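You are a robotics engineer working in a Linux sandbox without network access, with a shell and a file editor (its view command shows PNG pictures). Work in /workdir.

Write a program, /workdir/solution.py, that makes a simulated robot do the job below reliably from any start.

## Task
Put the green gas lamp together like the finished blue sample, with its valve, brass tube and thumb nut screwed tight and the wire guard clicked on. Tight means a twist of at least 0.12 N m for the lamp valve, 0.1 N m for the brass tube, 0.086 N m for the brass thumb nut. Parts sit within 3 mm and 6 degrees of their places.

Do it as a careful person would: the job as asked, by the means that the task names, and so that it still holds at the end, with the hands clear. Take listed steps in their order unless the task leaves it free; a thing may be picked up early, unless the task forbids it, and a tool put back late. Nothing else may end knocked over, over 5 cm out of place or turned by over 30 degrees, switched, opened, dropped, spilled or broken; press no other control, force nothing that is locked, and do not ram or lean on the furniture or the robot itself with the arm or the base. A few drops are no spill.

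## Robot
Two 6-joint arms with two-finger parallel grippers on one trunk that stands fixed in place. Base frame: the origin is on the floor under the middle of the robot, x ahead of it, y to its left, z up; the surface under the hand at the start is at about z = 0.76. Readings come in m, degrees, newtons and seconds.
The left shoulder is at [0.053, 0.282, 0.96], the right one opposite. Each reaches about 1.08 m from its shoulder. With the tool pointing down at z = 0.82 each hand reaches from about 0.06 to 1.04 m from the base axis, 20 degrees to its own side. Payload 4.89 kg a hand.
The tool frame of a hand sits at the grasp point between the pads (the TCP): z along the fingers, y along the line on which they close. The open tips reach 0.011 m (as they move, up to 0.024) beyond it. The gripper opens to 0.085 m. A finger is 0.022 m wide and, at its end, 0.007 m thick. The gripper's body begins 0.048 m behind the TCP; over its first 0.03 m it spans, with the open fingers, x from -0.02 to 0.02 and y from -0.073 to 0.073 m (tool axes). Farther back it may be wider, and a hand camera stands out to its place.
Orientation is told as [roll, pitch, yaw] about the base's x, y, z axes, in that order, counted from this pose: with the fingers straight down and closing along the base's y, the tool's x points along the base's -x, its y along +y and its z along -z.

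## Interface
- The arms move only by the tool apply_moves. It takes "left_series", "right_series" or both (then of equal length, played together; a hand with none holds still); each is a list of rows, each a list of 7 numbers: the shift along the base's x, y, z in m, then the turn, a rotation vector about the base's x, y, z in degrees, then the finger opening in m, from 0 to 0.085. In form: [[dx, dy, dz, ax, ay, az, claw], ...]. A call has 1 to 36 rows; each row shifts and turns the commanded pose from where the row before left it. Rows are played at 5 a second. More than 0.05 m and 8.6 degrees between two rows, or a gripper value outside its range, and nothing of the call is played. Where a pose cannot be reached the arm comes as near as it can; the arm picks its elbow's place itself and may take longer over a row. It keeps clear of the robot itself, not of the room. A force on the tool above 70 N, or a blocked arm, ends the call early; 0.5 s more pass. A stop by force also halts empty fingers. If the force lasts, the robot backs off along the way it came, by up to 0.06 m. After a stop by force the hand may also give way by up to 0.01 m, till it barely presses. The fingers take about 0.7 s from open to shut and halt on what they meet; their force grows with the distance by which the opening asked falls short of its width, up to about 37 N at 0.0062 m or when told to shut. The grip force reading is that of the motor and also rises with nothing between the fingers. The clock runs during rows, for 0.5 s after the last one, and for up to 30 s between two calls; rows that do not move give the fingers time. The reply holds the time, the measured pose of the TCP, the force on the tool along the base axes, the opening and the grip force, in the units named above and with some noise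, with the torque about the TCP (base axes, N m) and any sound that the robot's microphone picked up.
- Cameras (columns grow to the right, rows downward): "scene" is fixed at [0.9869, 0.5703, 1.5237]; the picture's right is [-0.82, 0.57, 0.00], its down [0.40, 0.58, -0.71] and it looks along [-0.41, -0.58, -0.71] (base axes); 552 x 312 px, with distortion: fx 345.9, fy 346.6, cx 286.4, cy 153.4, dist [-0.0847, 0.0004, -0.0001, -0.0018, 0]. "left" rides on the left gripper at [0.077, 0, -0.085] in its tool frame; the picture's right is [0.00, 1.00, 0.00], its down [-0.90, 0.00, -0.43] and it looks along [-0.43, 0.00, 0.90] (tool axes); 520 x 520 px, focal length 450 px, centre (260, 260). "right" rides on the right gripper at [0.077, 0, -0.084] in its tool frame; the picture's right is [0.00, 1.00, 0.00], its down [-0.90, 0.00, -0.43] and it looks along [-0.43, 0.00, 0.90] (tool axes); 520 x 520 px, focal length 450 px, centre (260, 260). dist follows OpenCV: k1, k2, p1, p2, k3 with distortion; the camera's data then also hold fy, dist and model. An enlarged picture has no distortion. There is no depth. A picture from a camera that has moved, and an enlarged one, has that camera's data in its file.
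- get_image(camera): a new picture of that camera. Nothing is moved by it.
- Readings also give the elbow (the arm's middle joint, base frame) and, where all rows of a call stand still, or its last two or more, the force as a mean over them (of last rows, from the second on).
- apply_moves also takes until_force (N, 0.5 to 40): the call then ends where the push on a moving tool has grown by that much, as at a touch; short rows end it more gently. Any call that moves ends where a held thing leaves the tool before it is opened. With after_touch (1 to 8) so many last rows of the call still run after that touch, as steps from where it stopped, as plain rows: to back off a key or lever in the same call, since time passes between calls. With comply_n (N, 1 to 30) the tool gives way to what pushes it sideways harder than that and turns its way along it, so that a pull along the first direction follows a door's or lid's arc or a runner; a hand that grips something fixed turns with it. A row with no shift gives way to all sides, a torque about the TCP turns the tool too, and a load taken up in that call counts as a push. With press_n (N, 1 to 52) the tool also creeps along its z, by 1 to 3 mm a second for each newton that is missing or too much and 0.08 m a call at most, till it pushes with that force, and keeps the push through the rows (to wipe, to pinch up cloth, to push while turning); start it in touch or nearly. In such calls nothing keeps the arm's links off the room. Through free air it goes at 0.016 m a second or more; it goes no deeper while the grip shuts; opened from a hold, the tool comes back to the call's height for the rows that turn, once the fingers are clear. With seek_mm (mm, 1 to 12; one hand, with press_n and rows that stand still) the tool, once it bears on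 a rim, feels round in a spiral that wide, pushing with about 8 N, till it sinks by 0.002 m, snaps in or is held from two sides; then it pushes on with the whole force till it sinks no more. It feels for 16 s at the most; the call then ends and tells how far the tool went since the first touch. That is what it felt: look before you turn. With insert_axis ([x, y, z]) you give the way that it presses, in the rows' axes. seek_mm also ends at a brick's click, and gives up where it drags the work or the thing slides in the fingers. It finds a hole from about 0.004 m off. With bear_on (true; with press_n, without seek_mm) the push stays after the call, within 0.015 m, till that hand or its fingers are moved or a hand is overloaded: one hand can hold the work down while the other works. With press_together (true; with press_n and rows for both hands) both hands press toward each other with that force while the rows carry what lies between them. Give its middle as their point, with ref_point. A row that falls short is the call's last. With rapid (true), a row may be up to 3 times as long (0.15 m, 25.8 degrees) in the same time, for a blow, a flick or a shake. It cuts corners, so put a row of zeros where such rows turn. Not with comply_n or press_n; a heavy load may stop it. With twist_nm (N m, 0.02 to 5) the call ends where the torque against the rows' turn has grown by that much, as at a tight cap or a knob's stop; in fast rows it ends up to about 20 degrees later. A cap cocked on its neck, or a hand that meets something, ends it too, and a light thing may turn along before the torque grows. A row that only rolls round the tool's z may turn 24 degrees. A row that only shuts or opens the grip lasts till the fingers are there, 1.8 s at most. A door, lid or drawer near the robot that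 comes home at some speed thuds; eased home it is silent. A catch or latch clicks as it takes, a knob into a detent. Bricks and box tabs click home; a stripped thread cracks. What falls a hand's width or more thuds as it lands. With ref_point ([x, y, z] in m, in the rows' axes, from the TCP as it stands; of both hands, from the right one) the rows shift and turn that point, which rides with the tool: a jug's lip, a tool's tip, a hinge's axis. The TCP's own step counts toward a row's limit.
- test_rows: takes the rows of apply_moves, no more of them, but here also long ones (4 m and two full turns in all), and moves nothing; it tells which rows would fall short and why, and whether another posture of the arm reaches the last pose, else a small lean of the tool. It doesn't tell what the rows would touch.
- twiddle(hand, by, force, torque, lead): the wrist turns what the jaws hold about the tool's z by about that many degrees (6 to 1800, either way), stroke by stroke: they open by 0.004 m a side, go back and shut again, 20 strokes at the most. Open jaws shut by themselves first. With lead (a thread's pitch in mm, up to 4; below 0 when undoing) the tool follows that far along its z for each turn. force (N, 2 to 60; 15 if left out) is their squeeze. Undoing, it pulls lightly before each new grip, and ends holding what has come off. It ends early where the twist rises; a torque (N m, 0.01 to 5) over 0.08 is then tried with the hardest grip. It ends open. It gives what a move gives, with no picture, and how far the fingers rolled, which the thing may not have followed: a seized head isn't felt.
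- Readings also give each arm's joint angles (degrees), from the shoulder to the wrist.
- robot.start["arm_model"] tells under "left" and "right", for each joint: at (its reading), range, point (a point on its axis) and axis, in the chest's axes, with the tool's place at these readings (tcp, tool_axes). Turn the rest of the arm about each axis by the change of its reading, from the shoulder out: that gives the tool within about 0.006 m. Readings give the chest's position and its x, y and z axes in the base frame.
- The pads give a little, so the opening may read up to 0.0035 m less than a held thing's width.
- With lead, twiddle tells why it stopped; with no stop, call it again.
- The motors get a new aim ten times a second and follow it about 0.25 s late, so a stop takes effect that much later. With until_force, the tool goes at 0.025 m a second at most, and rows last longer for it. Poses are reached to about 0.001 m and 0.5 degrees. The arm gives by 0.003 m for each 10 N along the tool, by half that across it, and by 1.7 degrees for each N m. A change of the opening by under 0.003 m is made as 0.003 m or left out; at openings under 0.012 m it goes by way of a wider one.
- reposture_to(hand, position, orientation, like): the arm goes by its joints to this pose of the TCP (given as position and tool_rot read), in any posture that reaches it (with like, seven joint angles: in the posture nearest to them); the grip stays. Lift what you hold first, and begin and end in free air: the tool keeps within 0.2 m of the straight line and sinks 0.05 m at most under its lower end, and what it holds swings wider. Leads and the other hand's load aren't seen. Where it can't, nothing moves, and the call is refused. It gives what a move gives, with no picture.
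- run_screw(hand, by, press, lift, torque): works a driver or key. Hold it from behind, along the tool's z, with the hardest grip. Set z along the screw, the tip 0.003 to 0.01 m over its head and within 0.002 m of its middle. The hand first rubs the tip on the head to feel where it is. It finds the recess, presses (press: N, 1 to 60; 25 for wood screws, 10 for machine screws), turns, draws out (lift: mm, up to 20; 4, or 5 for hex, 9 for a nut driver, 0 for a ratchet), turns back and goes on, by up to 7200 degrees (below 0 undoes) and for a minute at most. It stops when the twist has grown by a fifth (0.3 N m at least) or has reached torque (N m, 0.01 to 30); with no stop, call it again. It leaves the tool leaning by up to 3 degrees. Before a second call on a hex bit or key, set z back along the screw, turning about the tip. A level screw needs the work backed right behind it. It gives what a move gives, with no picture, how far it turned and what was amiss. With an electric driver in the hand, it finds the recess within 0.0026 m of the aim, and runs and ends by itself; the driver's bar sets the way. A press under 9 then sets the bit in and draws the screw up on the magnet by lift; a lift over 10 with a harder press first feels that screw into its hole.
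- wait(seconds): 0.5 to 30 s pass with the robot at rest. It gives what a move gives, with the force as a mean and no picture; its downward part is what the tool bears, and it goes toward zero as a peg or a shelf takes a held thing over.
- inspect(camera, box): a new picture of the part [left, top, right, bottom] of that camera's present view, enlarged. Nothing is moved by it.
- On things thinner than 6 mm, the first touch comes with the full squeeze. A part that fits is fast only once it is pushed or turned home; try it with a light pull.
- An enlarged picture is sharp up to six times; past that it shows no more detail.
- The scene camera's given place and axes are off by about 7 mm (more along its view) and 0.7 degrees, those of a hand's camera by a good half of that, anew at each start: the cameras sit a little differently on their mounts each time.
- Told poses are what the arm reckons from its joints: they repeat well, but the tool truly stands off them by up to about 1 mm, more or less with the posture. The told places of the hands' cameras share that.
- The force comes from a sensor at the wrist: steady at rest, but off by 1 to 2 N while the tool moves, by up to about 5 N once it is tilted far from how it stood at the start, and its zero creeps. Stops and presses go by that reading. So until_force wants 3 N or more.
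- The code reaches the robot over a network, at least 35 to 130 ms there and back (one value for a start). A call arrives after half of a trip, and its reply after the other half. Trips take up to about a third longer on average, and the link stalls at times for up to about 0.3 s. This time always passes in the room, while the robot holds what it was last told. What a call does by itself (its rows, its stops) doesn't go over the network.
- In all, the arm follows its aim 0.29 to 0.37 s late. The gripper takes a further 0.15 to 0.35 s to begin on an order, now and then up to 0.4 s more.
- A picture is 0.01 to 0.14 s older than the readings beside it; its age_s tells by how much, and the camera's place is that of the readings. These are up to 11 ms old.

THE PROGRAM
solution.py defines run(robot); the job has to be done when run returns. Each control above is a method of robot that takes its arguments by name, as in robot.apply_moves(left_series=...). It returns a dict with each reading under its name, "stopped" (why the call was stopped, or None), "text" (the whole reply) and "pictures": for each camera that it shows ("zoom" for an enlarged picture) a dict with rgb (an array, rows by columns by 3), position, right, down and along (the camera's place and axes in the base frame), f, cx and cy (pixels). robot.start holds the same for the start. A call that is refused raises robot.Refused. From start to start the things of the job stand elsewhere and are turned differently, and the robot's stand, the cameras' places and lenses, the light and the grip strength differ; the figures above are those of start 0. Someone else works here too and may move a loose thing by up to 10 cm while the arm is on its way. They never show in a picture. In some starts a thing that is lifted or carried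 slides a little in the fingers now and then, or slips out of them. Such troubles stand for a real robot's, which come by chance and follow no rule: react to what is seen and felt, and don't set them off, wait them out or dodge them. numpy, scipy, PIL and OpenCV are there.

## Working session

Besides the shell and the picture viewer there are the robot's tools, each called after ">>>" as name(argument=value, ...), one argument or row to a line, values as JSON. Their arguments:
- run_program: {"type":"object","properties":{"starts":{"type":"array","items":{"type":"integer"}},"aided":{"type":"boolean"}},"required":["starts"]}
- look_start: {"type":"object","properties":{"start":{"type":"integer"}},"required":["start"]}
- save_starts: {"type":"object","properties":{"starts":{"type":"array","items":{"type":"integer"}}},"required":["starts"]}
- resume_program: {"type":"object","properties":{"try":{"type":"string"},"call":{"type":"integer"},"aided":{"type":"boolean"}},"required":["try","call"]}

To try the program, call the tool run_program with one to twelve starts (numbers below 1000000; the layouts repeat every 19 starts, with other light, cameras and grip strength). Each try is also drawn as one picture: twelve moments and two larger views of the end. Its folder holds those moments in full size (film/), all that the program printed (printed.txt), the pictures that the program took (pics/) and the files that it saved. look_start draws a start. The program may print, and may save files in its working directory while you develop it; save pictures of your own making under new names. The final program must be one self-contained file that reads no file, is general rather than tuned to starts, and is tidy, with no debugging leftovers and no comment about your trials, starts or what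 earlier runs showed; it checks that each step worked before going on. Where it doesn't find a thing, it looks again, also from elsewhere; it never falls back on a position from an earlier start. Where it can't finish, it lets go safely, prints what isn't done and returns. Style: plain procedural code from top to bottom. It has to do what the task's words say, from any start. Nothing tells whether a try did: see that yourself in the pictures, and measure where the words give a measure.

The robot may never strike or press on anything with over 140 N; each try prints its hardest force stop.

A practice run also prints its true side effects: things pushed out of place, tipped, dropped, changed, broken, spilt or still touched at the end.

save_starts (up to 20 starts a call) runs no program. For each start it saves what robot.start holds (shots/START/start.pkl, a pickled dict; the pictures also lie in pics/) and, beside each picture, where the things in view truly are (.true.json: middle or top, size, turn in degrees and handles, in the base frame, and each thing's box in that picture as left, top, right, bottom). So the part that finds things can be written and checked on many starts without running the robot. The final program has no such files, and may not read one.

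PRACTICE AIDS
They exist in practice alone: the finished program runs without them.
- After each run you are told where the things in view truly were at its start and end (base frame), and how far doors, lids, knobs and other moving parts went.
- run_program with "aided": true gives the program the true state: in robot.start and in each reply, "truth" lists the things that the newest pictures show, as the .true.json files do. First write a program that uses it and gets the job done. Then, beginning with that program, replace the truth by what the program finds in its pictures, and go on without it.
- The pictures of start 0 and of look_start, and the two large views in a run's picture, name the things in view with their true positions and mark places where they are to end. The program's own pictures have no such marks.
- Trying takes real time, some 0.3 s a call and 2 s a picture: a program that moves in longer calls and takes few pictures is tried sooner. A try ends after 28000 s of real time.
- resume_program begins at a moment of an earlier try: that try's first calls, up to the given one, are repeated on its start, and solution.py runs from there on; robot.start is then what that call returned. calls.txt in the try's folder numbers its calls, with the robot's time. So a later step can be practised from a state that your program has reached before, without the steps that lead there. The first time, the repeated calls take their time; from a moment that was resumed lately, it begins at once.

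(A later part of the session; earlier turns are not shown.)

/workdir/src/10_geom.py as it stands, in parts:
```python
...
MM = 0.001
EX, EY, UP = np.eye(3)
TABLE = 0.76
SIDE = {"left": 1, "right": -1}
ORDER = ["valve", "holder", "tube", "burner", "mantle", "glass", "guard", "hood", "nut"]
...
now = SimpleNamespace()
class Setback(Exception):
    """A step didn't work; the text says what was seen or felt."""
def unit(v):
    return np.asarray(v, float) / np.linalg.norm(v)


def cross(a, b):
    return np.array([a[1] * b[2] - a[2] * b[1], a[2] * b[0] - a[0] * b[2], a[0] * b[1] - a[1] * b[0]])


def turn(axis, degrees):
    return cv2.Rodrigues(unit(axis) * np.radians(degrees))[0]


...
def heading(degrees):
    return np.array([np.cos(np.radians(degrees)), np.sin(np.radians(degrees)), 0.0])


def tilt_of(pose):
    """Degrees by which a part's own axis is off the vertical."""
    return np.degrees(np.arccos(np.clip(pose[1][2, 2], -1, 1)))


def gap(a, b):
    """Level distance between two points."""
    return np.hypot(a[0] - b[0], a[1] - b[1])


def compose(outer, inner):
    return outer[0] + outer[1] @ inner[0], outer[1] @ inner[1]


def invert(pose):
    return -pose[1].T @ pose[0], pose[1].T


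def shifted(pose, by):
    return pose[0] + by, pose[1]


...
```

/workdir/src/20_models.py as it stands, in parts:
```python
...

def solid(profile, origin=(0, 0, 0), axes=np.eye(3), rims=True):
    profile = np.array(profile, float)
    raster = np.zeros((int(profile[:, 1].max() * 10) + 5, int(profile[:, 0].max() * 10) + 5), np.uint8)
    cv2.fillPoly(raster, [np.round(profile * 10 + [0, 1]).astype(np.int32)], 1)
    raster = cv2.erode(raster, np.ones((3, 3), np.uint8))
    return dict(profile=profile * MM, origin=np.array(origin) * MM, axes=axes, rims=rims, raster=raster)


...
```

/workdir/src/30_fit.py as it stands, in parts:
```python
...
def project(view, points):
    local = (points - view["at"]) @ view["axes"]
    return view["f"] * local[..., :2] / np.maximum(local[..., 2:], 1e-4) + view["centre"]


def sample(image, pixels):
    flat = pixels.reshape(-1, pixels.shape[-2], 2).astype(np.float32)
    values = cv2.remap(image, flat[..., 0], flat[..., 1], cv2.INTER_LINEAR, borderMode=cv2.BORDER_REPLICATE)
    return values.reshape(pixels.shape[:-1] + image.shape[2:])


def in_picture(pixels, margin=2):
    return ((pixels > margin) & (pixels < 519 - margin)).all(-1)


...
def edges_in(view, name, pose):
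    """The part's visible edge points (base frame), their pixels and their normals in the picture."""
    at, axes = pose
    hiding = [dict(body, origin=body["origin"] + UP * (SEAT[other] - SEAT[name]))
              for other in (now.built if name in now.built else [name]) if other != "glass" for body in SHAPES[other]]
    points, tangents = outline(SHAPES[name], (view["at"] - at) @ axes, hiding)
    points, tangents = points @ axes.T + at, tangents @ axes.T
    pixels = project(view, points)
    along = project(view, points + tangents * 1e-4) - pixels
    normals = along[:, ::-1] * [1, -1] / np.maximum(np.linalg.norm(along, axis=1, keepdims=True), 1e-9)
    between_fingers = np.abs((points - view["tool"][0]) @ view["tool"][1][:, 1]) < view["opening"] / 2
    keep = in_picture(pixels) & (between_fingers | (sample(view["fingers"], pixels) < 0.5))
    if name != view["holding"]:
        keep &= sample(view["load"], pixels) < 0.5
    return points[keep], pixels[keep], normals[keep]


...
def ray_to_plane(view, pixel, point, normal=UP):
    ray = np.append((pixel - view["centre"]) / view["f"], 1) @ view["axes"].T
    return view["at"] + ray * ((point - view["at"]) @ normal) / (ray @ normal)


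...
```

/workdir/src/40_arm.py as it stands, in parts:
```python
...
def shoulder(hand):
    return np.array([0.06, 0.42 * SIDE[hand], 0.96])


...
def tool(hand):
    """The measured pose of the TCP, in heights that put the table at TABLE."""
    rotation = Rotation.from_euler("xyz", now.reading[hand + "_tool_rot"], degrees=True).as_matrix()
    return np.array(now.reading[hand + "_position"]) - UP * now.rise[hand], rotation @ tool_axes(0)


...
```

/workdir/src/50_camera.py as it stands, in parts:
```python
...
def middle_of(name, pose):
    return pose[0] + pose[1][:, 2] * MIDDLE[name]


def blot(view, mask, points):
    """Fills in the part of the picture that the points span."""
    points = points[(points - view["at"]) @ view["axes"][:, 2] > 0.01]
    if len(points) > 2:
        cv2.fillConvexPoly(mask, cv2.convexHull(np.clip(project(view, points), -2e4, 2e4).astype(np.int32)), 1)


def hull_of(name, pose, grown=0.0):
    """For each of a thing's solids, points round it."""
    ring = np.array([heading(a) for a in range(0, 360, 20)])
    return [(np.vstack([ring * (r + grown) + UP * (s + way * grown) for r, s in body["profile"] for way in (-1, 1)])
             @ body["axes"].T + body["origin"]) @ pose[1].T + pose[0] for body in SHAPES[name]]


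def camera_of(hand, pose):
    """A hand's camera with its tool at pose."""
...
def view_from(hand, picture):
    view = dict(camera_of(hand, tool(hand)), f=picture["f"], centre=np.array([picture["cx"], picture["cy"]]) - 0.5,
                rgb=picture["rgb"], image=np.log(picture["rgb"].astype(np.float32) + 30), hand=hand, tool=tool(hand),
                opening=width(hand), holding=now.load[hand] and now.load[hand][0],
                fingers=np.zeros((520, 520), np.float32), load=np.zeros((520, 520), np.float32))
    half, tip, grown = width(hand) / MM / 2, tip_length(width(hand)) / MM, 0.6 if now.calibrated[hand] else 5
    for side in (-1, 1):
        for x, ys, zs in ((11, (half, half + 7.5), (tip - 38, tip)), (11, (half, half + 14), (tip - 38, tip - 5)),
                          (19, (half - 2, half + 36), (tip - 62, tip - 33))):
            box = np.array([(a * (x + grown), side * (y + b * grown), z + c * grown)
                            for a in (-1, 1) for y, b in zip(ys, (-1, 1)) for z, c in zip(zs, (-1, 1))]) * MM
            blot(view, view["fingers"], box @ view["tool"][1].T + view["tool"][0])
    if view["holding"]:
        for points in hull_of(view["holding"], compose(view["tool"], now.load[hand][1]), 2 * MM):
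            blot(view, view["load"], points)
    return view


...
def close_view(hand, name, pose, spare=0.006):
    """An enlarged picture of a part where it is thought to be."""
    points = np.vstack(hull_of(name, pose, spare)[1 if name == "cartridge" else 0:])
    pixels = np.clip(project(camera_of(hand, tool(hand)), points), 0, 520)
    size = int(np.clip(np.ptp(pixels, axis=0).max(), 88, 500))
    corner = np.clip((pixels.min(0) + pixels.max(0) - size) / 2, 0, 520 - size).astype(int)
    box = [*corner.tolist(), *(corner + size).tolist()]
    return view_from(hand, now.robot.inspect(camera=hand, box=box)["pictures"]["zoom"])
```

```bash
cd /workdir; cat dev/mk.sh dev/dbg.py dev/exp_head.py dev/vis.py dev/cal2.py dev/mont.py tru.py
```

```text
#!/bin/bash
cd /workdir; cat src/10_geom.py src/20_models.py src/30_fit.py src/40_arm.py src/50_camera.py src/60_handle.py dev/dbg.py dev/exp_head.py - > solution.py; python3 -m py_compile solution.py


# ---- DEBUG
import pickle
np.set_printoptions(precision=4,suppress=True,linewidth=200)
def show(h,tag=''):
    r=now.reading; print(' ',tag,'t',r['t'],r[h+'_position'],r[h+'_tool_rot'],'F',r[h+'_ft_force'],'T',r[h+'_torque'],'w',r[h+'_grip_width'],r[h+'_grip_force'],(r['stopped'] or '')[:90])
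    ex=[l for l in r['text'].split('\n') if not l.startswith(('left','right','chest','t:','stopped in row'))]
    if ex: print('    ',ex)
def overlay(view,fits,tag):
    now.shot=getattr(now,'shot',0)+1
    img=cv2.resize(view['rgb'][:,:,::-1],None,fx=1.5,fy=1.5)
    for name,pose in fits:
        for p in edges_in(view,name,pose)[1]: cv2.circle(img,tuple(np.round((p+.5)*1.5*4-2).astype(int)),5,(0,255,255),-1,cv2.LINE_AA,2)
    for k in ('fingers','load'):
        cs,_=cv2.findContours(cv2.resize(view[k],None,fx=1.5,fy=1.5).astype(np.uint8),cv2.RETR_LIST,cv2.CHAIN_APPROX_SIMPLE); cv2.drawContours(img,cs,-1,(255,0,255),1)
    cv2.imwrite('o%03d_%s.jpg'%(now.shot,tag),img)
def tr(tag,*names,cam='scene'):
    r=now.robot.get_image(camera=cam)
    for t in r.get('truth',[]):
        if any(n in t['name'] for n in names): print('   TRUE',tag,t['name'],t['centre'],'yaw',t['yaw'],'tilt',t['tilt'],t.get('foot_top_z'))

_refine=refine
def refine(views,name,pose,*a,**k):
    p,m=_refine(views,name,pose,*a,**k)
    if views[0]['f']>460:
        ref=(a[3] if len(a)>3 else k.get('prior')) or pose
        overlay(views[0],[(name,p)],name); print('  o%03d fit %s%s at'%(now.shot,name,' HELD'*(views[0]['holding']==name)),p[0],'d',((p[0]-ref[0])*1000).round(2),turn_between(ref[1],p[1]).round(1),'m %.2f'%m)
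    return p,m
def init(robot):
    now.robot=robot; now.reading=robot.start; now.rise={h:0. for h in SIDE}
    now.aim={h:tool(h) for h in SIDE}; now.claw={h:min(.085,width(h)) if now.reading[h+'_grip_force']<8 else 0. for h in SIDE}
    now.load={h:None for h in SIDE}; now.parked={h:True for h in SIDE}; now.calibrated={h:True for h in SIDE}
    now.size={}; now.built=['cartridge']; now.mount={'right': (np.array([0.08318, -0.00181, -0.08559]),Rotation.from_rotvec([-0.34459, -0.34615, 1.53892]).as_matrix()),'left': (np.array([0.07672, 0.00139, -0.08197]),Rotation.from_rotvec([-0.35631, -0.34928, 1.54147]).as_matrix())}
    now.clutter=[]; now.near_edge=0.58; now.table_outline=np.array([[.58,-.8],[1.4,-.8],[1.4,.38],[.58,.38]],np.float32)
    up=lambda x,y:(np.array([x,y,0.76]),np.eye(3))
    def ly(at,z,x): z=unit(z); y=unit(np.cross(z,x)); return np.array(at),np.stack([np.cross(y,z),y,z],1)
    now.things=dict(cartridge=up(.74,-.0192),sample=up(.845,-.29),nut=up(.7175,-.2392),burner=up(.6282,-.3238),mantle=up(.627,-.0913),holder=up(.6485,.1144),hood=up(.7508,.1486),glass=up(.7198,.2538),
      tube=ly([.7453,-.1767,.7685],[.6481,.7615,0],[0,0,-1]),valve=ly([.61,.0263,.7759],[.9,-.4359,0],[.4273,.8789,-.212]),guard=ly([.8518,.1403,.7932],[.3805,.9161,-.1268],[-.0484,-.1172,-.9919]))

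def save(tag): pickle.dump((now.things,now.load,now.claw,now.parked,now.size,now.built),open('state_%s.pkl'%tag,'wb')); print('SAVED',tag,now.reading['t'])
def restore(f): now.things,now.load,now.claw,now.parked,now.size,now.built=pickle.load(open(f,'rb'))
def standup(name,spot):
    p=now.things[name]; around=posts(name); best=None
    for m,h,g in ranked(side_grasps(name,p,(20,30,40,50)),p,around)[:6]:
        for yaw in range(0,360,20):
            t=(np.array([*spot,.76]),turn(UP,yaw)); r=min(room_for(h,g,t,around)-strain(h,tool_for(t,g[1])),.02)
            if best is None or min(r,m)>best[0]: best=(min(r,m),h,g,t)
    m,h,g,t=best; print('standup',name,h,m,joints_for(h,tool_for(p,g[1])),joints_for(h,tool_for(t,g[1])))
    pick(h,name,g); show(h,'picked'); set_down(h,t)
def fetch(name,hands=SIDE):
    p=now.things[name]; m,h,g=ranked(top_grasps(name,p),p,posts(name),hands)[0]; print('fetch',name,h,m); pick(h,name,g); show(h,'picked'); return h
def put_on(h,target,clear,force=4,over=.003):
    name,held=now.load[h]; c=now.things[target]; around=posts()
    def seat_for(R): return np.r_[now.things[target][0][:2],TABLE+SEAT[name]]-R@now.load[h][1][0],R
    opts=[]
    for yaw in range(-180,180,15):
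        hov=shifted(seat_for(tool_axes(yaw)),UP*(clear+.012)); lp=shifted(hov,-hov[1][:,0]*.055)
        opts.append((min(clearance(h,hov,width(h),around),clearance(h,lp,width(h),around),.02)-strain(h,hov)-strain(h,lp),yaw))
    yaw=max(opts)[1]; R=tool_axes(yaw); hov=shifted(seat_for(R),UP*(clear+.012))
    travel(h,shifted(hov,-R[:,0]*.055))
    now.things[target]=measure(h,target,c,.004); check_hold(h)
    seat=seat_for(R); move(h,shifted(seat,UP*(clear+.012))); move(h,shifted(seat,UP*(clear+.004))); print('hover',(tool(h)[0]-seat[0])*1000)
    print('touch',feel(h,shifted(seat,-UP*over),force,.0015),(tool(h)[0]-seat[0])*1000); show(h,'touch')
    return seat
def done(h,back=.06):
    name=now.load[h][0]; now.aim[h]=tool(h); p=(np.r_[now.things['cartridge'][0][:2],TABLE+SEAT[name]],np.eye(3)); let_go(h,p,back); now.built.append(name)
    v=close_view(h,name,p); q,m=refine([v],name,p,(2,2,3,2,2,8*(name=='guard')),reaches=(2,1.5,1,.6,.4,.3,.3)); tr('done',name,cam=h)
import sys,pickle,types
for f in ['10_geom','20_models','30_fit','40_arm','50_camera']: exec(open(f'/workdir/src/{f}.py').read())
np.set_printoptions(precision=4,suppress=True,linewidth=200)
def mkview(P,cal=np.zeros(6)):
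    A=np.stack([P['right'],P['down'],P['along']],1); U,_,V=np.linalg.svd(A); A=U@V
    z=np.zeros((520,520),np.float32)
    return dict(at=P['position']+A@cal[:3],axes=A@Rotation.from_rotvec(cal[3:]).as_matrix(),f=P['f'],centre=np.array([P['cx'],P['cy']])-0.5,
      image=np.log(P['rgb'].astype(np.float32)+30),fingers=z,load=z,tool=(np.zeros(3),np.eye(3)),opening=0,holding=None,rgb=P['rgb'],P=P,told=(np.array(P['position']),A))
def draw(view,name,pose,img=None,col=(0,255,255)):
    img=cv2.resize(view['rgb'][:,:,::-1],None,fx=2,fy=2) if img is None else img
    for p in edges_in(view,name,pose)[1]: cv2.circle(img,tuple(np.round((p+.5)*2*4-2).astype(int)),6,col,-1,cv2.LINE_AA,2)
    return img
def toolof(r,h): return np.array(r[h+'_position']),Rotation.from_euler('xyz',r[h+'_tool_rot'],degrees=True).as_matrix()@tool_axes(0)
now.built=[]
exec(open('/workdir/dev/vis.py').read())
CAL=pickle.load(open('/workdir/dev/cal5.pkl','rb'))
for h,n,c in(('right','nut',[0.7175,-0.2392,0.76]),('left','holder',[0.6485,0.1144,0.76])):
    D=[pickle.load(open(f'/workdir/runs/006_start5/k_{h}{i}.pkl','rb')) for i in range(10)]
    cal=CAL[h]; obs=[];rel=[]
    for d in D:
        v=mkview(d[0],cal); pose,m=refine([v],n,(np.array(c),np.eye(3)),[3,3,1,0,0,0]); obs.append((middle_of(n,pose)-v['at'])@v['axes'])
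        T=toolof(d[2],h); q=compose(invert(T),v['told']); rel.append((T,q[0]))
    m=np.mean([r[1] for r in rel],0); print(h,m*1000)
    dev=[T[1]@(q-m) for T,q in rel]; print((np.array(dev)*1000).round(2))
    for k in (0,0.5,1):
        def res(x):
            r=[x[:3]/0.004*0.1,x[3:6]/0.007*0.1]
            for d,o,e in zip(D,obs,dev):
                P=d[0]; A=np.stack([P['right'],P['down'],P['along']],1)
                l=(np.array([x[6],x[7],0.76+MIDDLE[n]])-(P['position']-k*e)-A@x[:3])@A@Rotation.from_rotvec(x[3:6]).as_matrix()
                r.append((l[:2]/l[2]-o[:2]/o[2])*l[2]*1000)
            return np.concatenate(r)
        s=least_squares(res,np.r_[cal,c[:2]],x_scale=0.001); print(k,s.fun[6:].std().round(3),s.x[:3]*1000,np.degrees(s.x[3:6]),s.x[6:])
import sys,cv2,numpy as np
def mont(files,out,cols=3,size=520):
    ims=[]
    for f in files:
        i=cv2.imread(f) if isinstance(f,str) else f
        s=size/max(i.shape[:2]); i=cv2.resize(i,None,fx=s,fy=s,interpolation=cv2.INTER_AREA if s<1 else cv2.INTER_CUBIC)
        c=np.zeros((size,size,3),np.uint8); c[:i.shape[0],:i.shape[1]]=i[:size,:size]
        if isinstance(f,str): cv2.putText(c,f.split('/')[-1][:-4],(4,14),0,0.45,(0,255,255),1)
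        ims.append(c)
    while len(ims)%cols: ims.append(ims[0]*0)
    cv2.imwrite(out,np.vstack([np.hstack(ims[r:r+cols]) for r in range(0,len(ims),cols)]))
if __name__=='__main__':
    mont(sys.argv[3:],'/workdir/pics/m.png',int(sys.argv[1]),int(sys.argv[2]))
import json,glob,sys,pickle
import numpy as np
def truth(s):
    T={}
    for c in ['scene','left','right']:
        for t in json.load(open(f'/workdir/shots/{s}/pics/000_{c}.true.json'))['things']: T[t['name']]=t
    return T
if __name__=='__main__':
    names=['green gas cartridge','finished blue gas lamp','lamp valve','brass tube','clay burner','gas mantle','brass thumb nut','glass holder','lamp glass','wire guard','green lamp hood']
    print(names)
    for s in range(19):
        T=truth(s)
        print('%2d'%s,' | '.join(('%4d %4d'%(T[n]['centre'][0]*1000,T[n]['centre'][1]*1000)+(' %4d'%T[n]['yaw'] if n in('lamp valve','brass tube','wire guard','green gas cartridge') else '')) if n in T and 'centre' in T[n] else '   ---   ' for n in names))
        for n in T:
            if n not in names: print('     ',T[n])
            elif (T[n]['tilt'] not in (0,)) != (n in ('lamp valve','brass tube','wire guard')): print('   odd',T[n])
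```

```bash
cd /workdir; python3 tru.py | cut -c1-230 | grep -v '^     '; cat dev/col.py; nproc; free -g; python3 dev/mont.py 4 480 runs/007_start20/pics/*_{left,right}.png 2>&1 | tail -1; ls runs/007_start20 runs/007_start20/pics
```

```text
['green gas cartridge', 'finished blue gas lamp', 'lamp valve', 'brass tube', 'clay burner', 'gas mantle', 'brass thumb nut', 'glass holder', 'lamp glass', 'wire guard', 'green lamp hood']
 0  842   12  178 |  860 -190 |  748 -246  -83 |  679 -218  172 |  632 -292 |  704 -155 |  751 -129 |  653  234 |  764  315 |  677  117   82 |  665  -21
 1  927  -41   11 |  910 -240 |  780 -283   59 |  715    7  132 |  742 -208 |  737  -55 |  655   21 |  950  222 |  770  211 |  746  327  138 |  774   88
 2  870  -21  -98 |  910 -290 |  739  -70  -27 |  730 -296 -161 |  773 -367 |  944 -142 |  675 -108 |  708   82 |  688  224 |  848  302   63 |  867  151
 3  792  -60  159 |  860 -290 |  694 -397  -97 |  661 -262  119 |  755 -237 |  637 -162 |  624  -84 |  670  163 |  765  173 |  755  291 -119 |  895  137
 4  848  -75  101 |  860 -290 |  691 -248   45 |  680 -332 -101 |  693 -159 |  740 -314 |  676 -408 |  659   84 |  702  268 |  816  257  -38 |  814  120
 5  755  -20  -90 |  860 -290 |  631   23   64 |  757 -164   51 |  628 -325 |  627  -92 |  718 -240 |  647  115 |  719  254 |  873  192   67 |  750  149
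 6  868  -43  -18 |  910 -340 |  773 -187  -63 |  871 -187  -48 |  806 -249 |  679  -40 |  700 -138 |  689  109 |  676  235 |  781  266  138 |  914  131
 7  835  -58 -108 |  860 -290 |  654   30   64 |  668  -79   -5 |  752 -278 |  627 -355 |  647 -130 |  676  138 |  665  274 |  778  273 -118 |  831  124
 8  810  -60   46 |  910 -340 |  749 -238  -47 |  758 -329  -78 |  651 -137 |  810 -220 |  712 -362 |  698  186 |  818   98 |  786  219   88 |  957  124
 9  868   35  175 |  860 -240 |  715 -258  136 |  739 -156 -117 |  864 -116 |  644 -178 |  686 -331 |  782  327 |  680  278 |  701  -52 -134 |  847  212
10  785  -61   89 |  860 -290 |  625  -65 -142 |  791 -177   89 |  694 -315 |  685 -197 |  719 -245 |  611  279 |  827  143 |  661  109 -104 |  799  250
11  728   30   -1 |  910 -240 |  776 -308   46 |  694 -109 -164 |  694 -226 |  741 -225 |  789 -215 |  893  -27 |  701  309 |  833  307  -91 |  877  137
12  715  -40   84 |  860 -290 |  721 -300  145 |  656 -191  126 |  653 -378 |  829  -48 |  721 -191 |  662  252 |  840  123 |  805  263   60 |  672  136
13  795   -4  -82 |  860 -290 |  674 -385  -60 |  652    8 -164 |  743 -152 |  679 -104 |  645 -158 |  615  111 |  866  142 |  658  289 -107 |  757  168
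14  667   36   18 |  860 -240 |  831  -60  -37 |  690 -216   76 |  682 -123 |  818   42 |  659 -283 |  905   45 |  675  196 |  692  310 -166 |  838  157
15  820  -70  -62 |  860 -290 |  760  107 -103 |  684  -34 -106 |  725 -214 |  663 -125 |  702 -279 |  912  109 |  664   89 |  728  193  177 |  867  214
16  833    5  -97 |  910 -340 |  784 -126  164 |  742 -323   17 |  785 -258 |  731 -158 |  685 -195 |  696  -73 |  694   97 |  742  222 -106 |  863  205
17  873  -20  -63 |  860 -240 |  723 -139   33 |  648 -119   97 |  647    1 |  633   50 |  669 -278 |  654  145 |  711  -24 |  740  297  -67 |  776  154
18  927 -165  -95 |    ---    |  800 -212 -111 |  769  -97   54 |  838 -388 |  716 -291 |  777 -332 |  866  201 |  728   -9 |  840    9   -8 |  951   67
exec(open('/workdir/dev/vis.py').read())
import glob,collections
D=collections.defaultdict(list); W=[]
for f in sorted(glob.glob('/workdir/runs/007_start*/v_*.pkl')):
    P,t,r=pickle.load(open(f,'rb')); v=mkview(P); L=np.log(cv2.GaussianBlur(P['rgb'],(0,0),.7).astype(np.float32)+8)
    c=np.dstack([L[...,0]-L[...,1],L[...,2]-L[...,1],L.mean(2)])
    woody=(c[...,0]>.3)&(c[...,1]<-.3); w=np.median(c[woody],0); W.append(np.r_[w,woody.mean()])
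    for o in t:
        p=np.array(o['centre'])
        if 'blue' in o['name']: p=p+[-.05,0,-.06]
        if 'cartridge' in o['name']: p=p+[0,.02,.02]
        if 'hood' in o['name']: p=p+[0,.022,-.005]
        if 'holder' in o['name']: p=p+[0,.015,0]
        u=project(v,p)
        if 20<u[0]<500 and 20<u[1]<330: D[o['name']].append(np.median(c[int(u[1])-2:int(u[1])+3,int(u[0])-2:int(u[0])+3].reshape(-1,3),0)-w)
    for nm,p in (('floor',[.5,.62,.76]),):
        u=project(v,np.array(p))
        if 0<u[0]<519 and 0<u[1]<519: D[nm].append(c[int(u[1]),int(u[0])]-w)
W=np.array(W); print('wood',W.min(0),W.mean(0),W.max(0))
for k,a in D.items():
    a=np.array(a); print('%-26s'%k,len(a),np.percentile(a,10,0).round(2),np.median(a,0).round(2),np.percentile(a,90,0).round(2))
P,t,r=pickle.load(open('/workdir/runs/007_start21/v_left0.pkl','rb')); ims=[]
for f in ('21/v_left0','20/v_right0'):
    P,t,r=pickle.load(open(f'/workdir/runs/007_start{f}.pkl','rb'))
    L=np.log(cv2.GaussianBlur(P['rgb'],(0,0),.7).astype(np.float32)+8); c=np.dstack([L[...,0]-L[...,1],L[...,2]-L[...,1],L.mean(2)]); c-=np.median(c[(c[...,0]>.3)&(c[...,1]<-.3)],0)
    ims+=[cv2.applyColorMap(np.clip(128+c[::-1,::-1,k]*s,0,255).astype(np.uint8),cv2.COLORMAP_TURBO) for k,s in ((0,220),(1,220),(2,110))]
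from mont import mont
mont(ims,'/workdir/pics/m.png',3,620)
2
               total        used        free      shared  buff/cache   available
Mem:               3           0           3           0           0           3
Swap:              0           0           0
runs/007_start20:
calls.txt
film
film.png
pics
printed.txt
solution.py
v_left0.pkl
v_left0.png
v_left1.pkl
v_left1.png
v_right0.pkl
v_right0.png
v_right1.pkl
v_right1.png

runs/007_start20/pics:
000_left.json
000_left.png
000_right.json
000_right.png
000_scene.json
000_scene.png
002_left.json
002_left.png
005_left.json
005_left.png
007_right.json
007_right.png
010_right.json
010_right.png
```

View /workdir/start0/pics/000_scene.png

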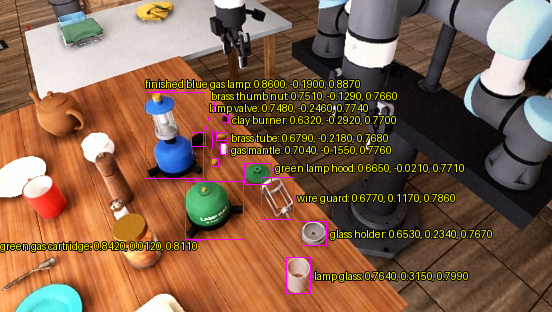

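```bash
cd /workdir; python3 dev/mont.py 4 490 runs/007_start{20,21}/v_{left1,left0,right0,right1}.png
```

```text
(no output)
```

View /workdir/pics/m.png

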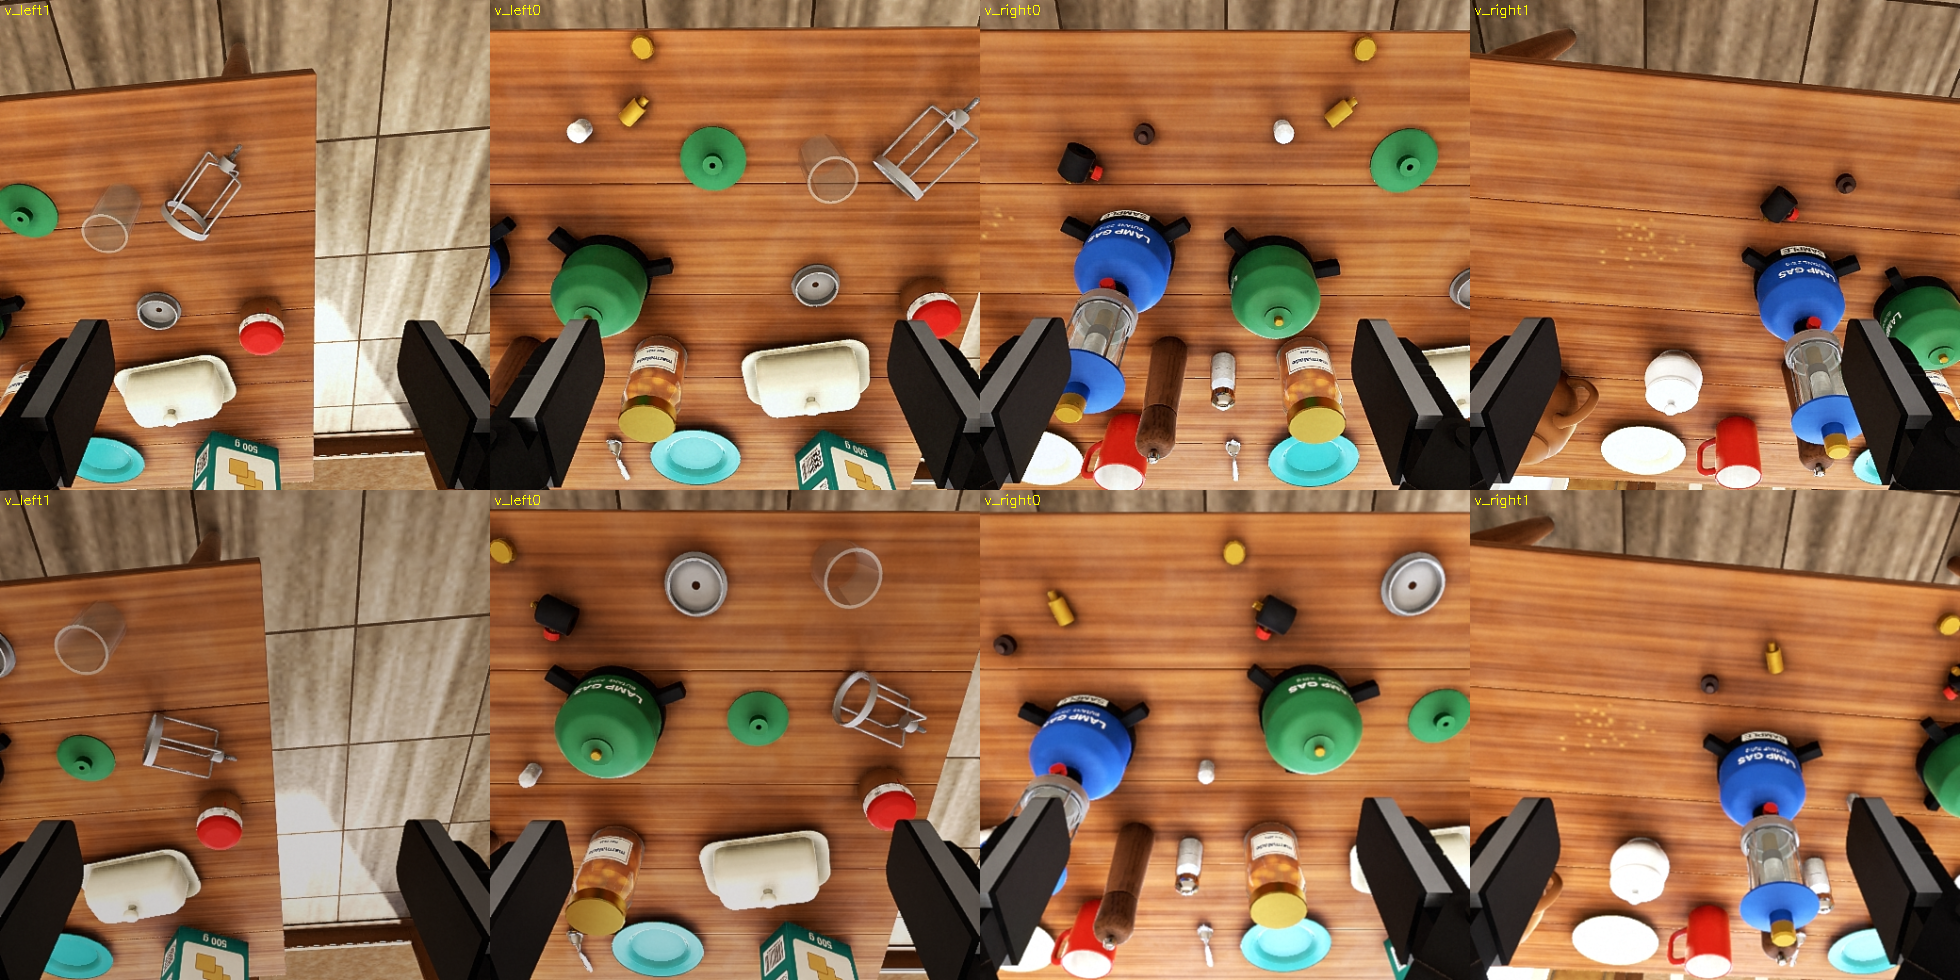

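```bash
cd /workdir; python3 - <<'E'
import re
s=open('src/20_models.py').read()
a=s.index('def solid(')
new='''# Paints are (red over green, blue over green, lightness), as logarithms relative to the table's wood.
GREEN, BLUE, BRASS, RED = (-1.3, 0.05, -0.3), (-1.3, 1.23, -0.2), (-0.25, -0.5, 0.1), (0.8, 0.55, -0.4)
STEEL, WHITE, BLACK, CLAY = (-0.42, 0.46, 0.25), (-0.47, 0.5, 0.6), (-0.38, 0.5, -1.2), (-0.1, 0.36, -0.9)
CLEAR, RIM = (-0.12, 0.15, 0.0), (-0.3, 0.34, 0.2)


def solid(paint, profile, origin=(0, 0, 0), axes=np.eye(3), rims=True):
    profile = np.array(profile, float)
    raster = np.zeros((int(profile[:, 1].max() * 10) + 5, int(profile[:, 0].max() * 10) + 5), np.uint8)
    cv2.fillPoly(raster, [np.round(profile * 10 + [0, 1]).astype(np.int32)], 1)
    raster = cv2.erode(raster, np.ones((3, 3), np.uint8))
    return dict(paint=paint, profile=profile * MM, origin=np.array(origin) * MM, axes=axes, rims=rims, raster=raster)


def wire(start, direction, length):
    across = unit(np.cross(direction, [0.3, 0.9, 0.2]))
    axes = np.stack([across, np.cross(direction, across), direction], 1)
    return solid(STEEL, [(0, 0), (1.4, 0), (1.4, length), (0, length)], start, axes, rims=False)


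SHAPES = {
    "cartridge": [solid(GREEN, [(0, 20), (53.5, 20), (53.5, 62), (52, 68), (38, 86), (16, 93), (0, 93)], rims=False),
                  solid(BLACK, [(0, 0), (57, 0), (57, 20), (0, 20)], rims=False),
                  solid(GREEN, [(0, 93), (16, 93), (16, 96), (0, 96)]),
                  solid(BRASS, [(0, 96), (5.2, 96), (5.2, 102), (4.25, 103), (0, 103)])],
    "valve": [solid(BLACK, [(0, 8), (5.85, 8), (5.85, 0), (15.95, 0), (15.95, 32), (13.7, 34), (0, 34)]),
              solid(BRASS, [(0, 34), (3.9, 34), (3.9, 41), (3, 43), (0, 43)]),
              solid(RED, [(0, 15), (2.5, 15), (2.5, 20), (7.95, 20), (7.95, 28), (6.9, 29), (0, 29)],
                    (0, 0, 17.7), turn(EY, 90))],
    "holder": [solid(STEEL, [(4.65, 0), (32.45, 0), (32.45, 3), (28.15, 3), (28.15, 15), (26.9, 15), (25.65, 13.8),
                             (25.65, 3), (4.65, 3), (4.65, 0)])],
    "tube": [solid(BRASS, [(0, 7), (4.6, 7), (4.6, 0), (8.5, 0), (8.5, 25), (7.6, 26), (4, 26), (4, 34), (3.2, 35), (0, 35)])],
    "burner": [solid(CLAY, [(0, 9), (4.6, 9), (4.6, 0), (11, 0), (11, 10.5), (5, 10.5), (5, 20), (4, 21), (0, 21)])],
    "mantle": [solid(WHITE, [(0, 11), (5.6, 11), (5.6, 0), (9.5, 0), (9.5, 12), (10.35, 23.5), (5.3, 33), (0, 33)])],
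    "glass": [solid(CLEAR, [(22.1, 0), (24.95, 0), (24.95, 78), (22.1, 78), (22.1, 0)])],
    "guard": [solid(STEEL, [(28.8, 0), (32, 0), (32, 9.1), (28.8, 9.1), (28.8, 0)]),
              solid(STEEL, [(0, 80.4), (8.9, 80.4), (8.9, 94), (2.9, 94), (2.9, 113), (2.2, 114), (0, 114)])]
             + [wire(heading(a) * 30.4 + 9 * UP, UP, 74) for a in (45, 135, 225, 315)]
             + [wire(heading(a) * 8 + 83 * UP, heading(a), 22.4) for a in (45, 135, 225, 315)],
    "hood": [solid(GREEN, [(3.6, 6), (9.5, 6), (9.5, 0), (37.95, 0), (37.95, 2.5), (11, 9.9), (11, 21), (3.6, 21), (3.6, 6)])],
    "stud": [solid(STEEL, [(2.95, 0), (2.95, 4), (0, 4)])],
    "nut": [solid(BRASS, [(0, 6), (3.6, 6), (3.6, 0), (10.9, 0), (10.8, 11.1), (8.8, 13), (0, 13)])],
}
MIDDLE = dict(cartridge=0.098, sample=0.098, valve=0.02, holder=0.008, tube=0.016, burner=0.01, mantle=0.017, glass=0.05,
              guard=0.055, hood=0.01, stud=0.004, nut=0.008)
# Heights of the parts' feet over the table in the finished lamp.
SEAT = dict(cartridge=0, valve=0.096, holder=0.13, tube=0.133, burner=0.159, mantle=0.1695, glass=0.133, guard=0.133,
            hood=0.221, stud=0.242, nut=0.242)


def stacked(names, base="cartridge"):
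    """The solids of these parts where they sit in the lamp, in the frame of the part base."""
    return [dict(body, origin=body["origin"] + UP * (SEAT[name] - SEAT[base])) for name in names for body in SHAPES[name]]


SHAPES["sample"] = [dict(body, paint=BLUE if body["paint"] == GREEN else body["paint"]) for body in stacked(SEAT)]
'''
open('src/20_models.py','w').write(s[:a].rstrip()+'\n'+new)
s=open('src/30_fit.py').read()
s=s.replace('''    hiding = [dict(body, origin=body["origin"] + UP * (SEAT[other] - SEAT[name]))
              for other in (now.built if name in now.built else [name]) if other != "glass" for body in SHAPES[other]]
''','''    hiding = [body for body in (stacked(now.built, name) if name in now.built else SHAPES[name]) if body["paint"] != CLEAR]
''')
open('src/30_fit.py','w').write(s)
E
cat > src/55_find.py <<'E'


# ---------------------------------------------------------------- finding things on the table

def hues_of(view):
    """The picture in the terms of the paints: zero is the wood, the commonest warm colour."""
    logs = np.log(cv2.GaussianBlur(view["rgb"], (0, 0), 0.7).astype(np.float32) + 8)
    hues = np.dstack([logs[..., 0] - logs[..., 1], logs[..., 2] - logs[..., 1], logs.mean(2)])
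    warmth = hues[..., 0] - hues[..., 1]
    return hues - np.median(hues[np.abs(warmth - np.percentile(warmth, 85)) < 0.25], 0)


def seen_in(view, image, points):
    """The image's values at points of the room; NaN where they are out of sight."""
    pixels = project(view, points)
    return np.where(in_picture(pixels) & (sample(view["fingers"], pixels) < 0.5), sample(image, pixels), np.nan)


def cells(step):
    """Points of the table's plane, as far as the arms can come."""
    return np.stack(np.meshgrid(np.arange(0.3, 1.16, step), np.arange(-0.8, 0.8, step), [TABLE], indexing="ij"), -1)[:, :, 0]


def find_table(views):
    """The table's near, far, right and left edge, from where the wood shows."""
    grid = cells(0.005)
    wood = np.zeros(grid.shape[:2], np.uint8)
    for view in views:
        wood |= seen_in(view, np.linalg.norm(view["hues"][..., :2], axis=2), grid) < 0.22
    wood = cv2.morphologyEx(cv2.medianBlur(wood, 5), cv2.MORPH_OPEN, np.ones((9, 9), np.uint8))
    count, labels = cv2.connectedComponents(wood)
    if count < 2:
        raise Setback("no table shows")
    top = grid[labels == np.bincount(labels[labels > 0]).argmax()]
    return top[:, 0].min(), top[:, 0].max(), top[:, 1].min(), top[:, 1].max()


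def shape_of(name):
    return stacked(now.built) if name == "cartridge" else SHAPES[name]


def skin_of(shape):
    """Points all over a shape, and their paints."""
    points, paints = [], []
    for body in shape:
        for a, b in zip(body["profile"], body["profile"][1:]):
            for r, s in np.linspace(a, b, int(np.linalg.norm(b - a) / 0.0006) + 2):
                around = np.linspace(0, 2 * np.pi, int(r * 11000) + 4)
                points.append(np.stack([r * np.cos(around), r * np.sin(around), s + 0 * around], 1) @ body["axes"].T + body["origin"])
                paints.append(np.tile(RIM if body["paint"] == CLEAR and a[1] == b[1] > 0 else body["paint"], (len(around), 1)))
    return np.vstack(points), np.vstack(paints) * STRESS


STRESS = np.array([1, 1, 0.45], np.float32)  # lightness counts less, because of the shadows


def likeness(view, skin, pose, reach):
    """Paints the part into the view, up to reach pixels off. Gives the best likeness (0 to 1), the
    share of the part that is in sight, and the shift."""
    points = skin[0] @ pose[1].T + pose[0]
    pixels = np.round(project(view, points)).astype(int)
    if not in_picture(pixels, -BORDER + reach + 6).all():
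        return 0.0, 0.0, np.zeros(2)
    corner, size = pixels.min(0) - 4, np.ptp(pixels, axis=0) + 9
    order = np.argsort(points @ -view["axes"][:, 2])
    painted = np.zeros((size[1], size[0], 3), np.float32)
    painted[tuple((pixels - corner)[order, ::-1].T)] = skin[1][order]
    near = cv2.dilate(painted.any(2).astype(np.float32), np.ones((9, 9), np.uint8))
    painted = cv2.GaussianBlur(painted, (0, 0), 1.0)
    x, y = corner + BORDER - reach
    window = np.s_[y:y + size[1] + 2 * reach, x:x + size[0] + 2 * reach]
    free = view["free"][window]
    hues = view["padded"][window] * free[..., None]
    power = (painted ** 2).sum(2)
    both, own, theirs = (cv2.matchTemplate(a, b, cv2.TM_CCORR)
                         for a, b in ((hues, painted), (free, power), ((hues ** 2).sum(2), near)))
    scores = 2 * both / (own + theirs + 1e-3)
    best = np.unravel_index((scores * np.minimum(own / power.sum() + 0.4, 1)).argmax(), scores.shape)
    return scores[best], own[best] / power.sum(), np.array(best[::-1]) - reach


BORDER = 150
# Lying: the foot's height over the table (mm), the tilt, and the rolls (degrees).
LYING = dict(valve=(16, 90, (78, -78)), tube=(8.5, 90, (0,)), guard=(33.2, 97.3, (0,)), burner=(11, 90, (0,)),
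             mantle=(9.5, 87, (0,)), glass=(25, 90, (0,)), nut=(10.9, 90, (0,)))


def rests(name, headings=range(0, 360, 15)):
    """The ways in which a part can rest on the table, with its middle over the origin."""
    ways = [(0, turn(UP, yaw)) for yaw in (headings if name in ("valve", "guard") else [0])]
    if name in LYING:
        height, tilt, rolls = LYING[name]
        ways += [(height, turn(UP, yaw) @ turn(EY, tilt) @ turn(UP, roll)) for roll in rolls for yaw in headings]
    return [(UP * (TABLE + height * MM) - axes[:, 2] * [1, 1, 0] * MIDDLE[name], axes) for height, axes in ways]


def cover(view, mask, name, pose, grown):
    for points in hull_of(shape_of(name), pose, grown):
        blot(view, mask, points)
    if name in ("cartridge", "sample"):
        blot(view, mask, np.array([pose[0] + heading(a) * 0.092 + UP * z for a in range(0, 360, 20) for z in (0, 0.015)]))


def open_up(view, things):
    """Notes the pixels that show the table, or something on it other than these things."""
    top, taken = np.zeros((2, 520, 520), np.float32)
    near, far, right, left = now.table
    blot(view, top, np.array([(x, y, TABLE) for x in (near + 0.006, far + 0.3) for y in (right + 0.006, left - 0.006)]))
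    for name, pose in things.items():
        cover(view, taken, name, pose, 0.003)
    view["free"] = np.pad(top * (1 - taken) * (1 - view["fingers"]), BORDER)
    view["padded"] = np.pad(view["hues"] * STRESS, ((BORDER, BORDER), (BORDER, BORDER), (0, 0)))


# Half the size of a thing's main patch of colour, and that patch's height over the table (mm).
PATCH = dict(sample=(50, 70), cartridge=(50, 70), valve=(17, 18), holder=(30, 8), tube=(11, 10), burner=(10, 10),
             mantle=(11, 17), glass=(30, 50), guard=(45, 28), hood=(35, 8), nut=(10, 8))


def hints(view, name, count):
    """Places where a patch of about the thing's colour and size shows."""
    paint, hues = np.array(SHAPES[name][0]["paint"]) * STRESS, view["padded"]
    alike = np.clip(hues @ paint / (paint @ paint), 0, 1) * (hues @ unit(paint) > 0.8 * np.linalg.norm(hues, axis=2))
    spread = PATCH[name][0] * MM * view["f"] / (view["at"][2] - TABLE) * 0.6
    alike = (alike * view["free"]).astype(np.float32)
    blobs = cv2.GaussianBlur(alike, (0, 0), spread) - cv2.GaussianBlur(alike, (0, 0), spread * 2)
    rows, cols = np.nonzero((blobs == cv2.dilate(blobs, np.ones((15, 15), np.uint8))) & (blobs > 0.02))
    places = [ray_to_plane(view, np.array([cols[i], rows[i]]) - BORDER, UP * (TABLE + PATCH[name][1] * MM))
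              for i in np.argsort(-blobs[rows, cols])]
    return [at * [1, 1, 0] for at in places if min(gap(at, shoulder(hand)) for hand in SIDE) < 1.05][:count]


def candidates(views, name):
    """(score, name, pose) for the places where the thing might be."""
    skin, ways, found = skin_of(shape_of(name)), rests(name), []
    for view in views:
        for at in hints(view, name, 6):
            if any(gap(at, middle_of(name, pose)) < 0.008 for _, _, pose in found):
                continue
            trials = [(*likeness(view, skin, shifted(way, at), 8 + PATCH[name][0] // 2), shifted(way, at)) for way in ways]
            score, _, shift, pose = max(trials, key=lambda trial: trial[0] * min(trial[1] + 0.4, 1))
            if score > 0.4:
                middle = middle_of(name, pose)
                pose = shifted(pose, ray_to_plane(view, project(view, middle) + shift, middle) - middle)
                scores, shares = np.array([likeness(other, skin, pose, 12)[:2] for other in views]).T
                found.append((scores @ shares ** 2 / ((shares ** 2).sum() + 0.12), name, pose))
    return found
E
cat > dev/find_test.py <<'E'
import sys,pickle,glob,time
for f in ['10_geom','20_models','30_fit','40_arm','50_camera','55_find']: exec(open(f'/workdir/src/{f}.py').read())
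np.set_printoptions(precision=3,suppress=True,linewidth=200)
NAMES={'green gas cartridge':'cartridge','glass holder':'holder','clay burner':'burner','gas mantle':'mantle','lamp glass':'glass','green lamp hood':'hood','lamp valve':'valve','brass tube':'tube','wire guard':'guard','brass thumb nut':'nut','finished blue gas lamp':'sample'}
def load(d):
    now.built=['cartridge']; now.rise={h:0 for h in SIDE}; now.load={h:None for h in SIDE}; now.calibrated={h:False for h in SIDE}; now.mount={}
    views=[];T={}
    for f in sorted(glob.glob(d+'/v_*.pkl')):
        P,t,r=pickle.load(open(f,'rb')); h='left' if 'left' in f else 'right'; now.reading=r
        A=np.stack([P['right'],P['down'],P['along']],1); U,_,V=np.linalg.svd(A)
        now.mount[h]=compose(invert(tool(h)),(np.array(P['position']),U@V))
        v=view_from(h,P); v['hues']=hues_of(v); views.append(v)
        for o in t: T[NAMES.get(o['name'],o['name'])]=o
    return views,T
if __name__=='__main__':
  for d in sorted(glob.glob('/workdir/runs/007_start*'))[:int(sys.argv[1])]:
    views,T=load(d); now.table=find_table(views); print(d,np.array(now.table))
    things={}
    for group in (['sample'],['cartridge'],ORDER):
        for v in views: open_up(v,things)
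        for name in group:
            t0=time.time(); c=sorted(candidates(views,name),key=lambda e:-e[0]); tc=T[name]['centre']
            if name in('sample','cartridge'): things[name]=c[0][2]
            print('  %-9s %.1fs'%(name,time.time()-t0),' | '.join('%.2f d%3.0f t%2.0f h%4.0f'%(s,gap(middle_of(name,p),tc)*1000,tilt_of(p),np.degrees(np.arctan2(p[1][1,2],p[1][0,2]))) for s,_,p in c[:4]),'  true yaw',T[name]['yaw'] if T[name]['tilt'] else '')
E
python3 - <<'E'
s=open('/workdir/src/50_camera.py').read()
s=s.replace('''def hull_of(name, pose, grown=0.0):
    """For each of a thing's solids, points round it."""''','''def hull_of(shape, pose, grown=0.0):
    """For each of a shape's solids, points round it."""''').replace("for body in SHAPES[name]]\n\n\ndef camera_of","for body in shape]\n\n\ndef camera_of")
s=s.replace('hull_of(view["holding"], compose','hull_of(SHAPES[view["holding"]], compose').replace('hull_of(name, pose, spare)[1 if name == "cartridge" else 0:]','hull_of(SHAPES[name][2 if name == "cartridge" else 0:], pose, spare)')
open('/workdir/src/50_camera.py','w').write(s)
E
python3 dev/find_test.py 2
```

```text
/workdir/runs/007_start20 [ 0.635  1.155 -0.68   0.45 ]
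  sample    3.9s 0.86 d 13 t 0 h   0 | 0.86 d 15 t 0 h   0 | 0.50 d510 t 0 h   0 | 0.49 d467 t 0 h   0   true yaw 
  cartridge 1.6s 0.88 d 20 t 0 h   0 | 0.88 d 10 t 0 h   0 | 0.73 d 30 t 0 h   0 | 0.53 d197 t 0 h   0   true yaw 
  valve     8.5s 0.81 d  5 t90 h -30 | 0.50 d539 t90 h  75 | 0.49 d528 t90 h   0 | 0.49 d541 t90 h  15   true yaw 59.0
  holder    0.8s 0.88 d  5 t 0 h   0 | 0.67 d151 t 0 h   0 | 0.65 d145 t 0 h   0 | 0.59 d 41 t 0 h   0   true yaw 
  tube      2.0s 0.76 d  7 t90 h 135 | 0.76 d  8 t90 h 135 | 0.75 d 55 t 0 h   0 | 0.74 d 61 t 0 h   0   true yaw 132.0
  burner    1.6s 0.75 d  4 t 0 h   0 | 0.56 d 99 t90 h  15 | 0.56 d101 t90 h   0 | 0.55 d 78 t90 h  90   true yaw 
  mantle    2.0s 0.90 d  6 t 0 h   0 | 0.90 d  7 t 0 h   0 | 0.74 d336 t87 h   0 | 0.74 d336 t87 h -15   true yaw 
  glass     10.6s 0.82 d  4 t 0 h   0 | 0.62 d432 t 0 h   0 | 0.61 d578 t90 h  45 | 0.48 d603 t90 h  30   true yaw 
  guard     11.1s 0.80 d  4 t97 h 135 | 0.80 d  6 t97 h 135 | 0.80 d  6 t97 h 135 | 0.80 d  6 t97 h 135   true yaw 138.0
  hood      0.4s 0.94 d  9 t 0 h   0 | 0.93 d  5 t 0 h   0 | 0.93 d  6 t 0 h   0   true yaw 
  nut       1.6s 0.80 d  6 t 0 h   0 | 0.80 d  8 t 0 h   0 | 0.70 d 73 t 0 h   0 | 0.36 d625 t90 h-150   true yaw 
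/workdir/runs/007_start21 [ 0.63   1.155 -0.68   0.395]
  sample    3.9s 0.86 d 20 t 0 h   0 | 0.86 d 22 t 0 h   0 | 0.52 d273 t 0 h   0 | 0.52 d272 t 0 h   0   true yaw 
  cartridge 1.6s 0.90 d 18 t 0 h   0 | 0.90 d 20 t 0 h   0 | 0.89 d 22 t 0 h   0 | 0.55 d163 t 0 h   0   true yaw 
  valve     9.1s 0.83 d  6 t90 h-120 | 0.83 d  8 t90 h-120 | 0.82 d  9 t90 h-120 | 0.42 d348 t90 h -90   true yaw -27.0
  holder    0.8s 0.90 d  6 t 0 h   0 | 0.90 d  6 t 0 h   0 | 0.54 d225 t 0 h   0 | 0.54 d225 t 0 h   0   true yaw 
  tube      1.9s 0.73 d192 t 0 h   0 | 0.70 d186 t90 h -90 | 0.70 d  1 t90 h-165 | 0.67 d186 t90 h-135   true yaw -161.0
  burner    1.7s 0.70 d  4 t 0 h   0 | 0.57 d314 t 0 h   0 | 0.56 d314 t 0 h   0 | 0.56 d303 t 0 h   0   true yaw 
  mantle    2.1s 0.90 d  9 t 0 h   0 | 0.78 d333 t87 h 135 | 0.76 d341 t87 h-135 | 0.76 d138 t87 h  90   true yaw 
  glass     10.7s 0.82 d  5 t 0 h   0 | 0.61 d656 t90 h -90 | 0.57 d632 t 0 h   0 | 0.51 d608 t 0 h   0   true yaw 
  guard     9.9s 0.78 d  8 t97 h  60 | 0.78 d  3 t97 h  60 | 0.62 d266 t 0 h   0 | 0.58 d234 t97 h  60   true yaw 63.0
  hood      0.4s 0.94 d  4 t 0 h   0 | 0.94 d  7 t 0 h   0   true yaw 
  nut       1.4s 0.78 d  9 t 0 h   0 | 0.67 d194 t90 h 105 | 0.32 d366 t90 h 120 | 0.30 d565 t90 h-165   true yaw 
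```

```bash
cd /workdir; ls src dev; sed -n 1,30p runs/007_start20/solution.py | head -5; grep -n "def run" -A32 runs/007_start20/solution.py | cut -c1-220
```

```text
dev:
base.py
cal1.py
cal2.py
cal5.pkl
col.py
dbg.py
dims.py
exp_head.py
find_test.py
kin_test.py
mk.sh
mont.py
vis.py

src:
10_geom.py
20_models.py
30_fit.py
40_arm.py
50_camera.py
55_find.py
60_handle.py
import numpy as np, cv2, pickle, time
from scipy.spatial.transform import Rotation as Rot
np.set_printoptions(precision=4,suppress=True,linewidth=200)
R0=np.diag([-1.,1.,-1.]); UP=np.array([0,0,1.])
SIDE={'left':1,'right':-1}
88:def run(robot):
89-    d=D(robot)
90-    for h in SIDE:
91-        s=SIDE[h]
92-        d.goto(h,[0.70,s*0.12,1.15],tool(0,5)); d.snap(h,'v_%s0'%h)
93-        d.goto(h,[0.63,s*0.38,1.15],tool(-s*5,8)); d.snap(h,'v_%s1'%h)
```

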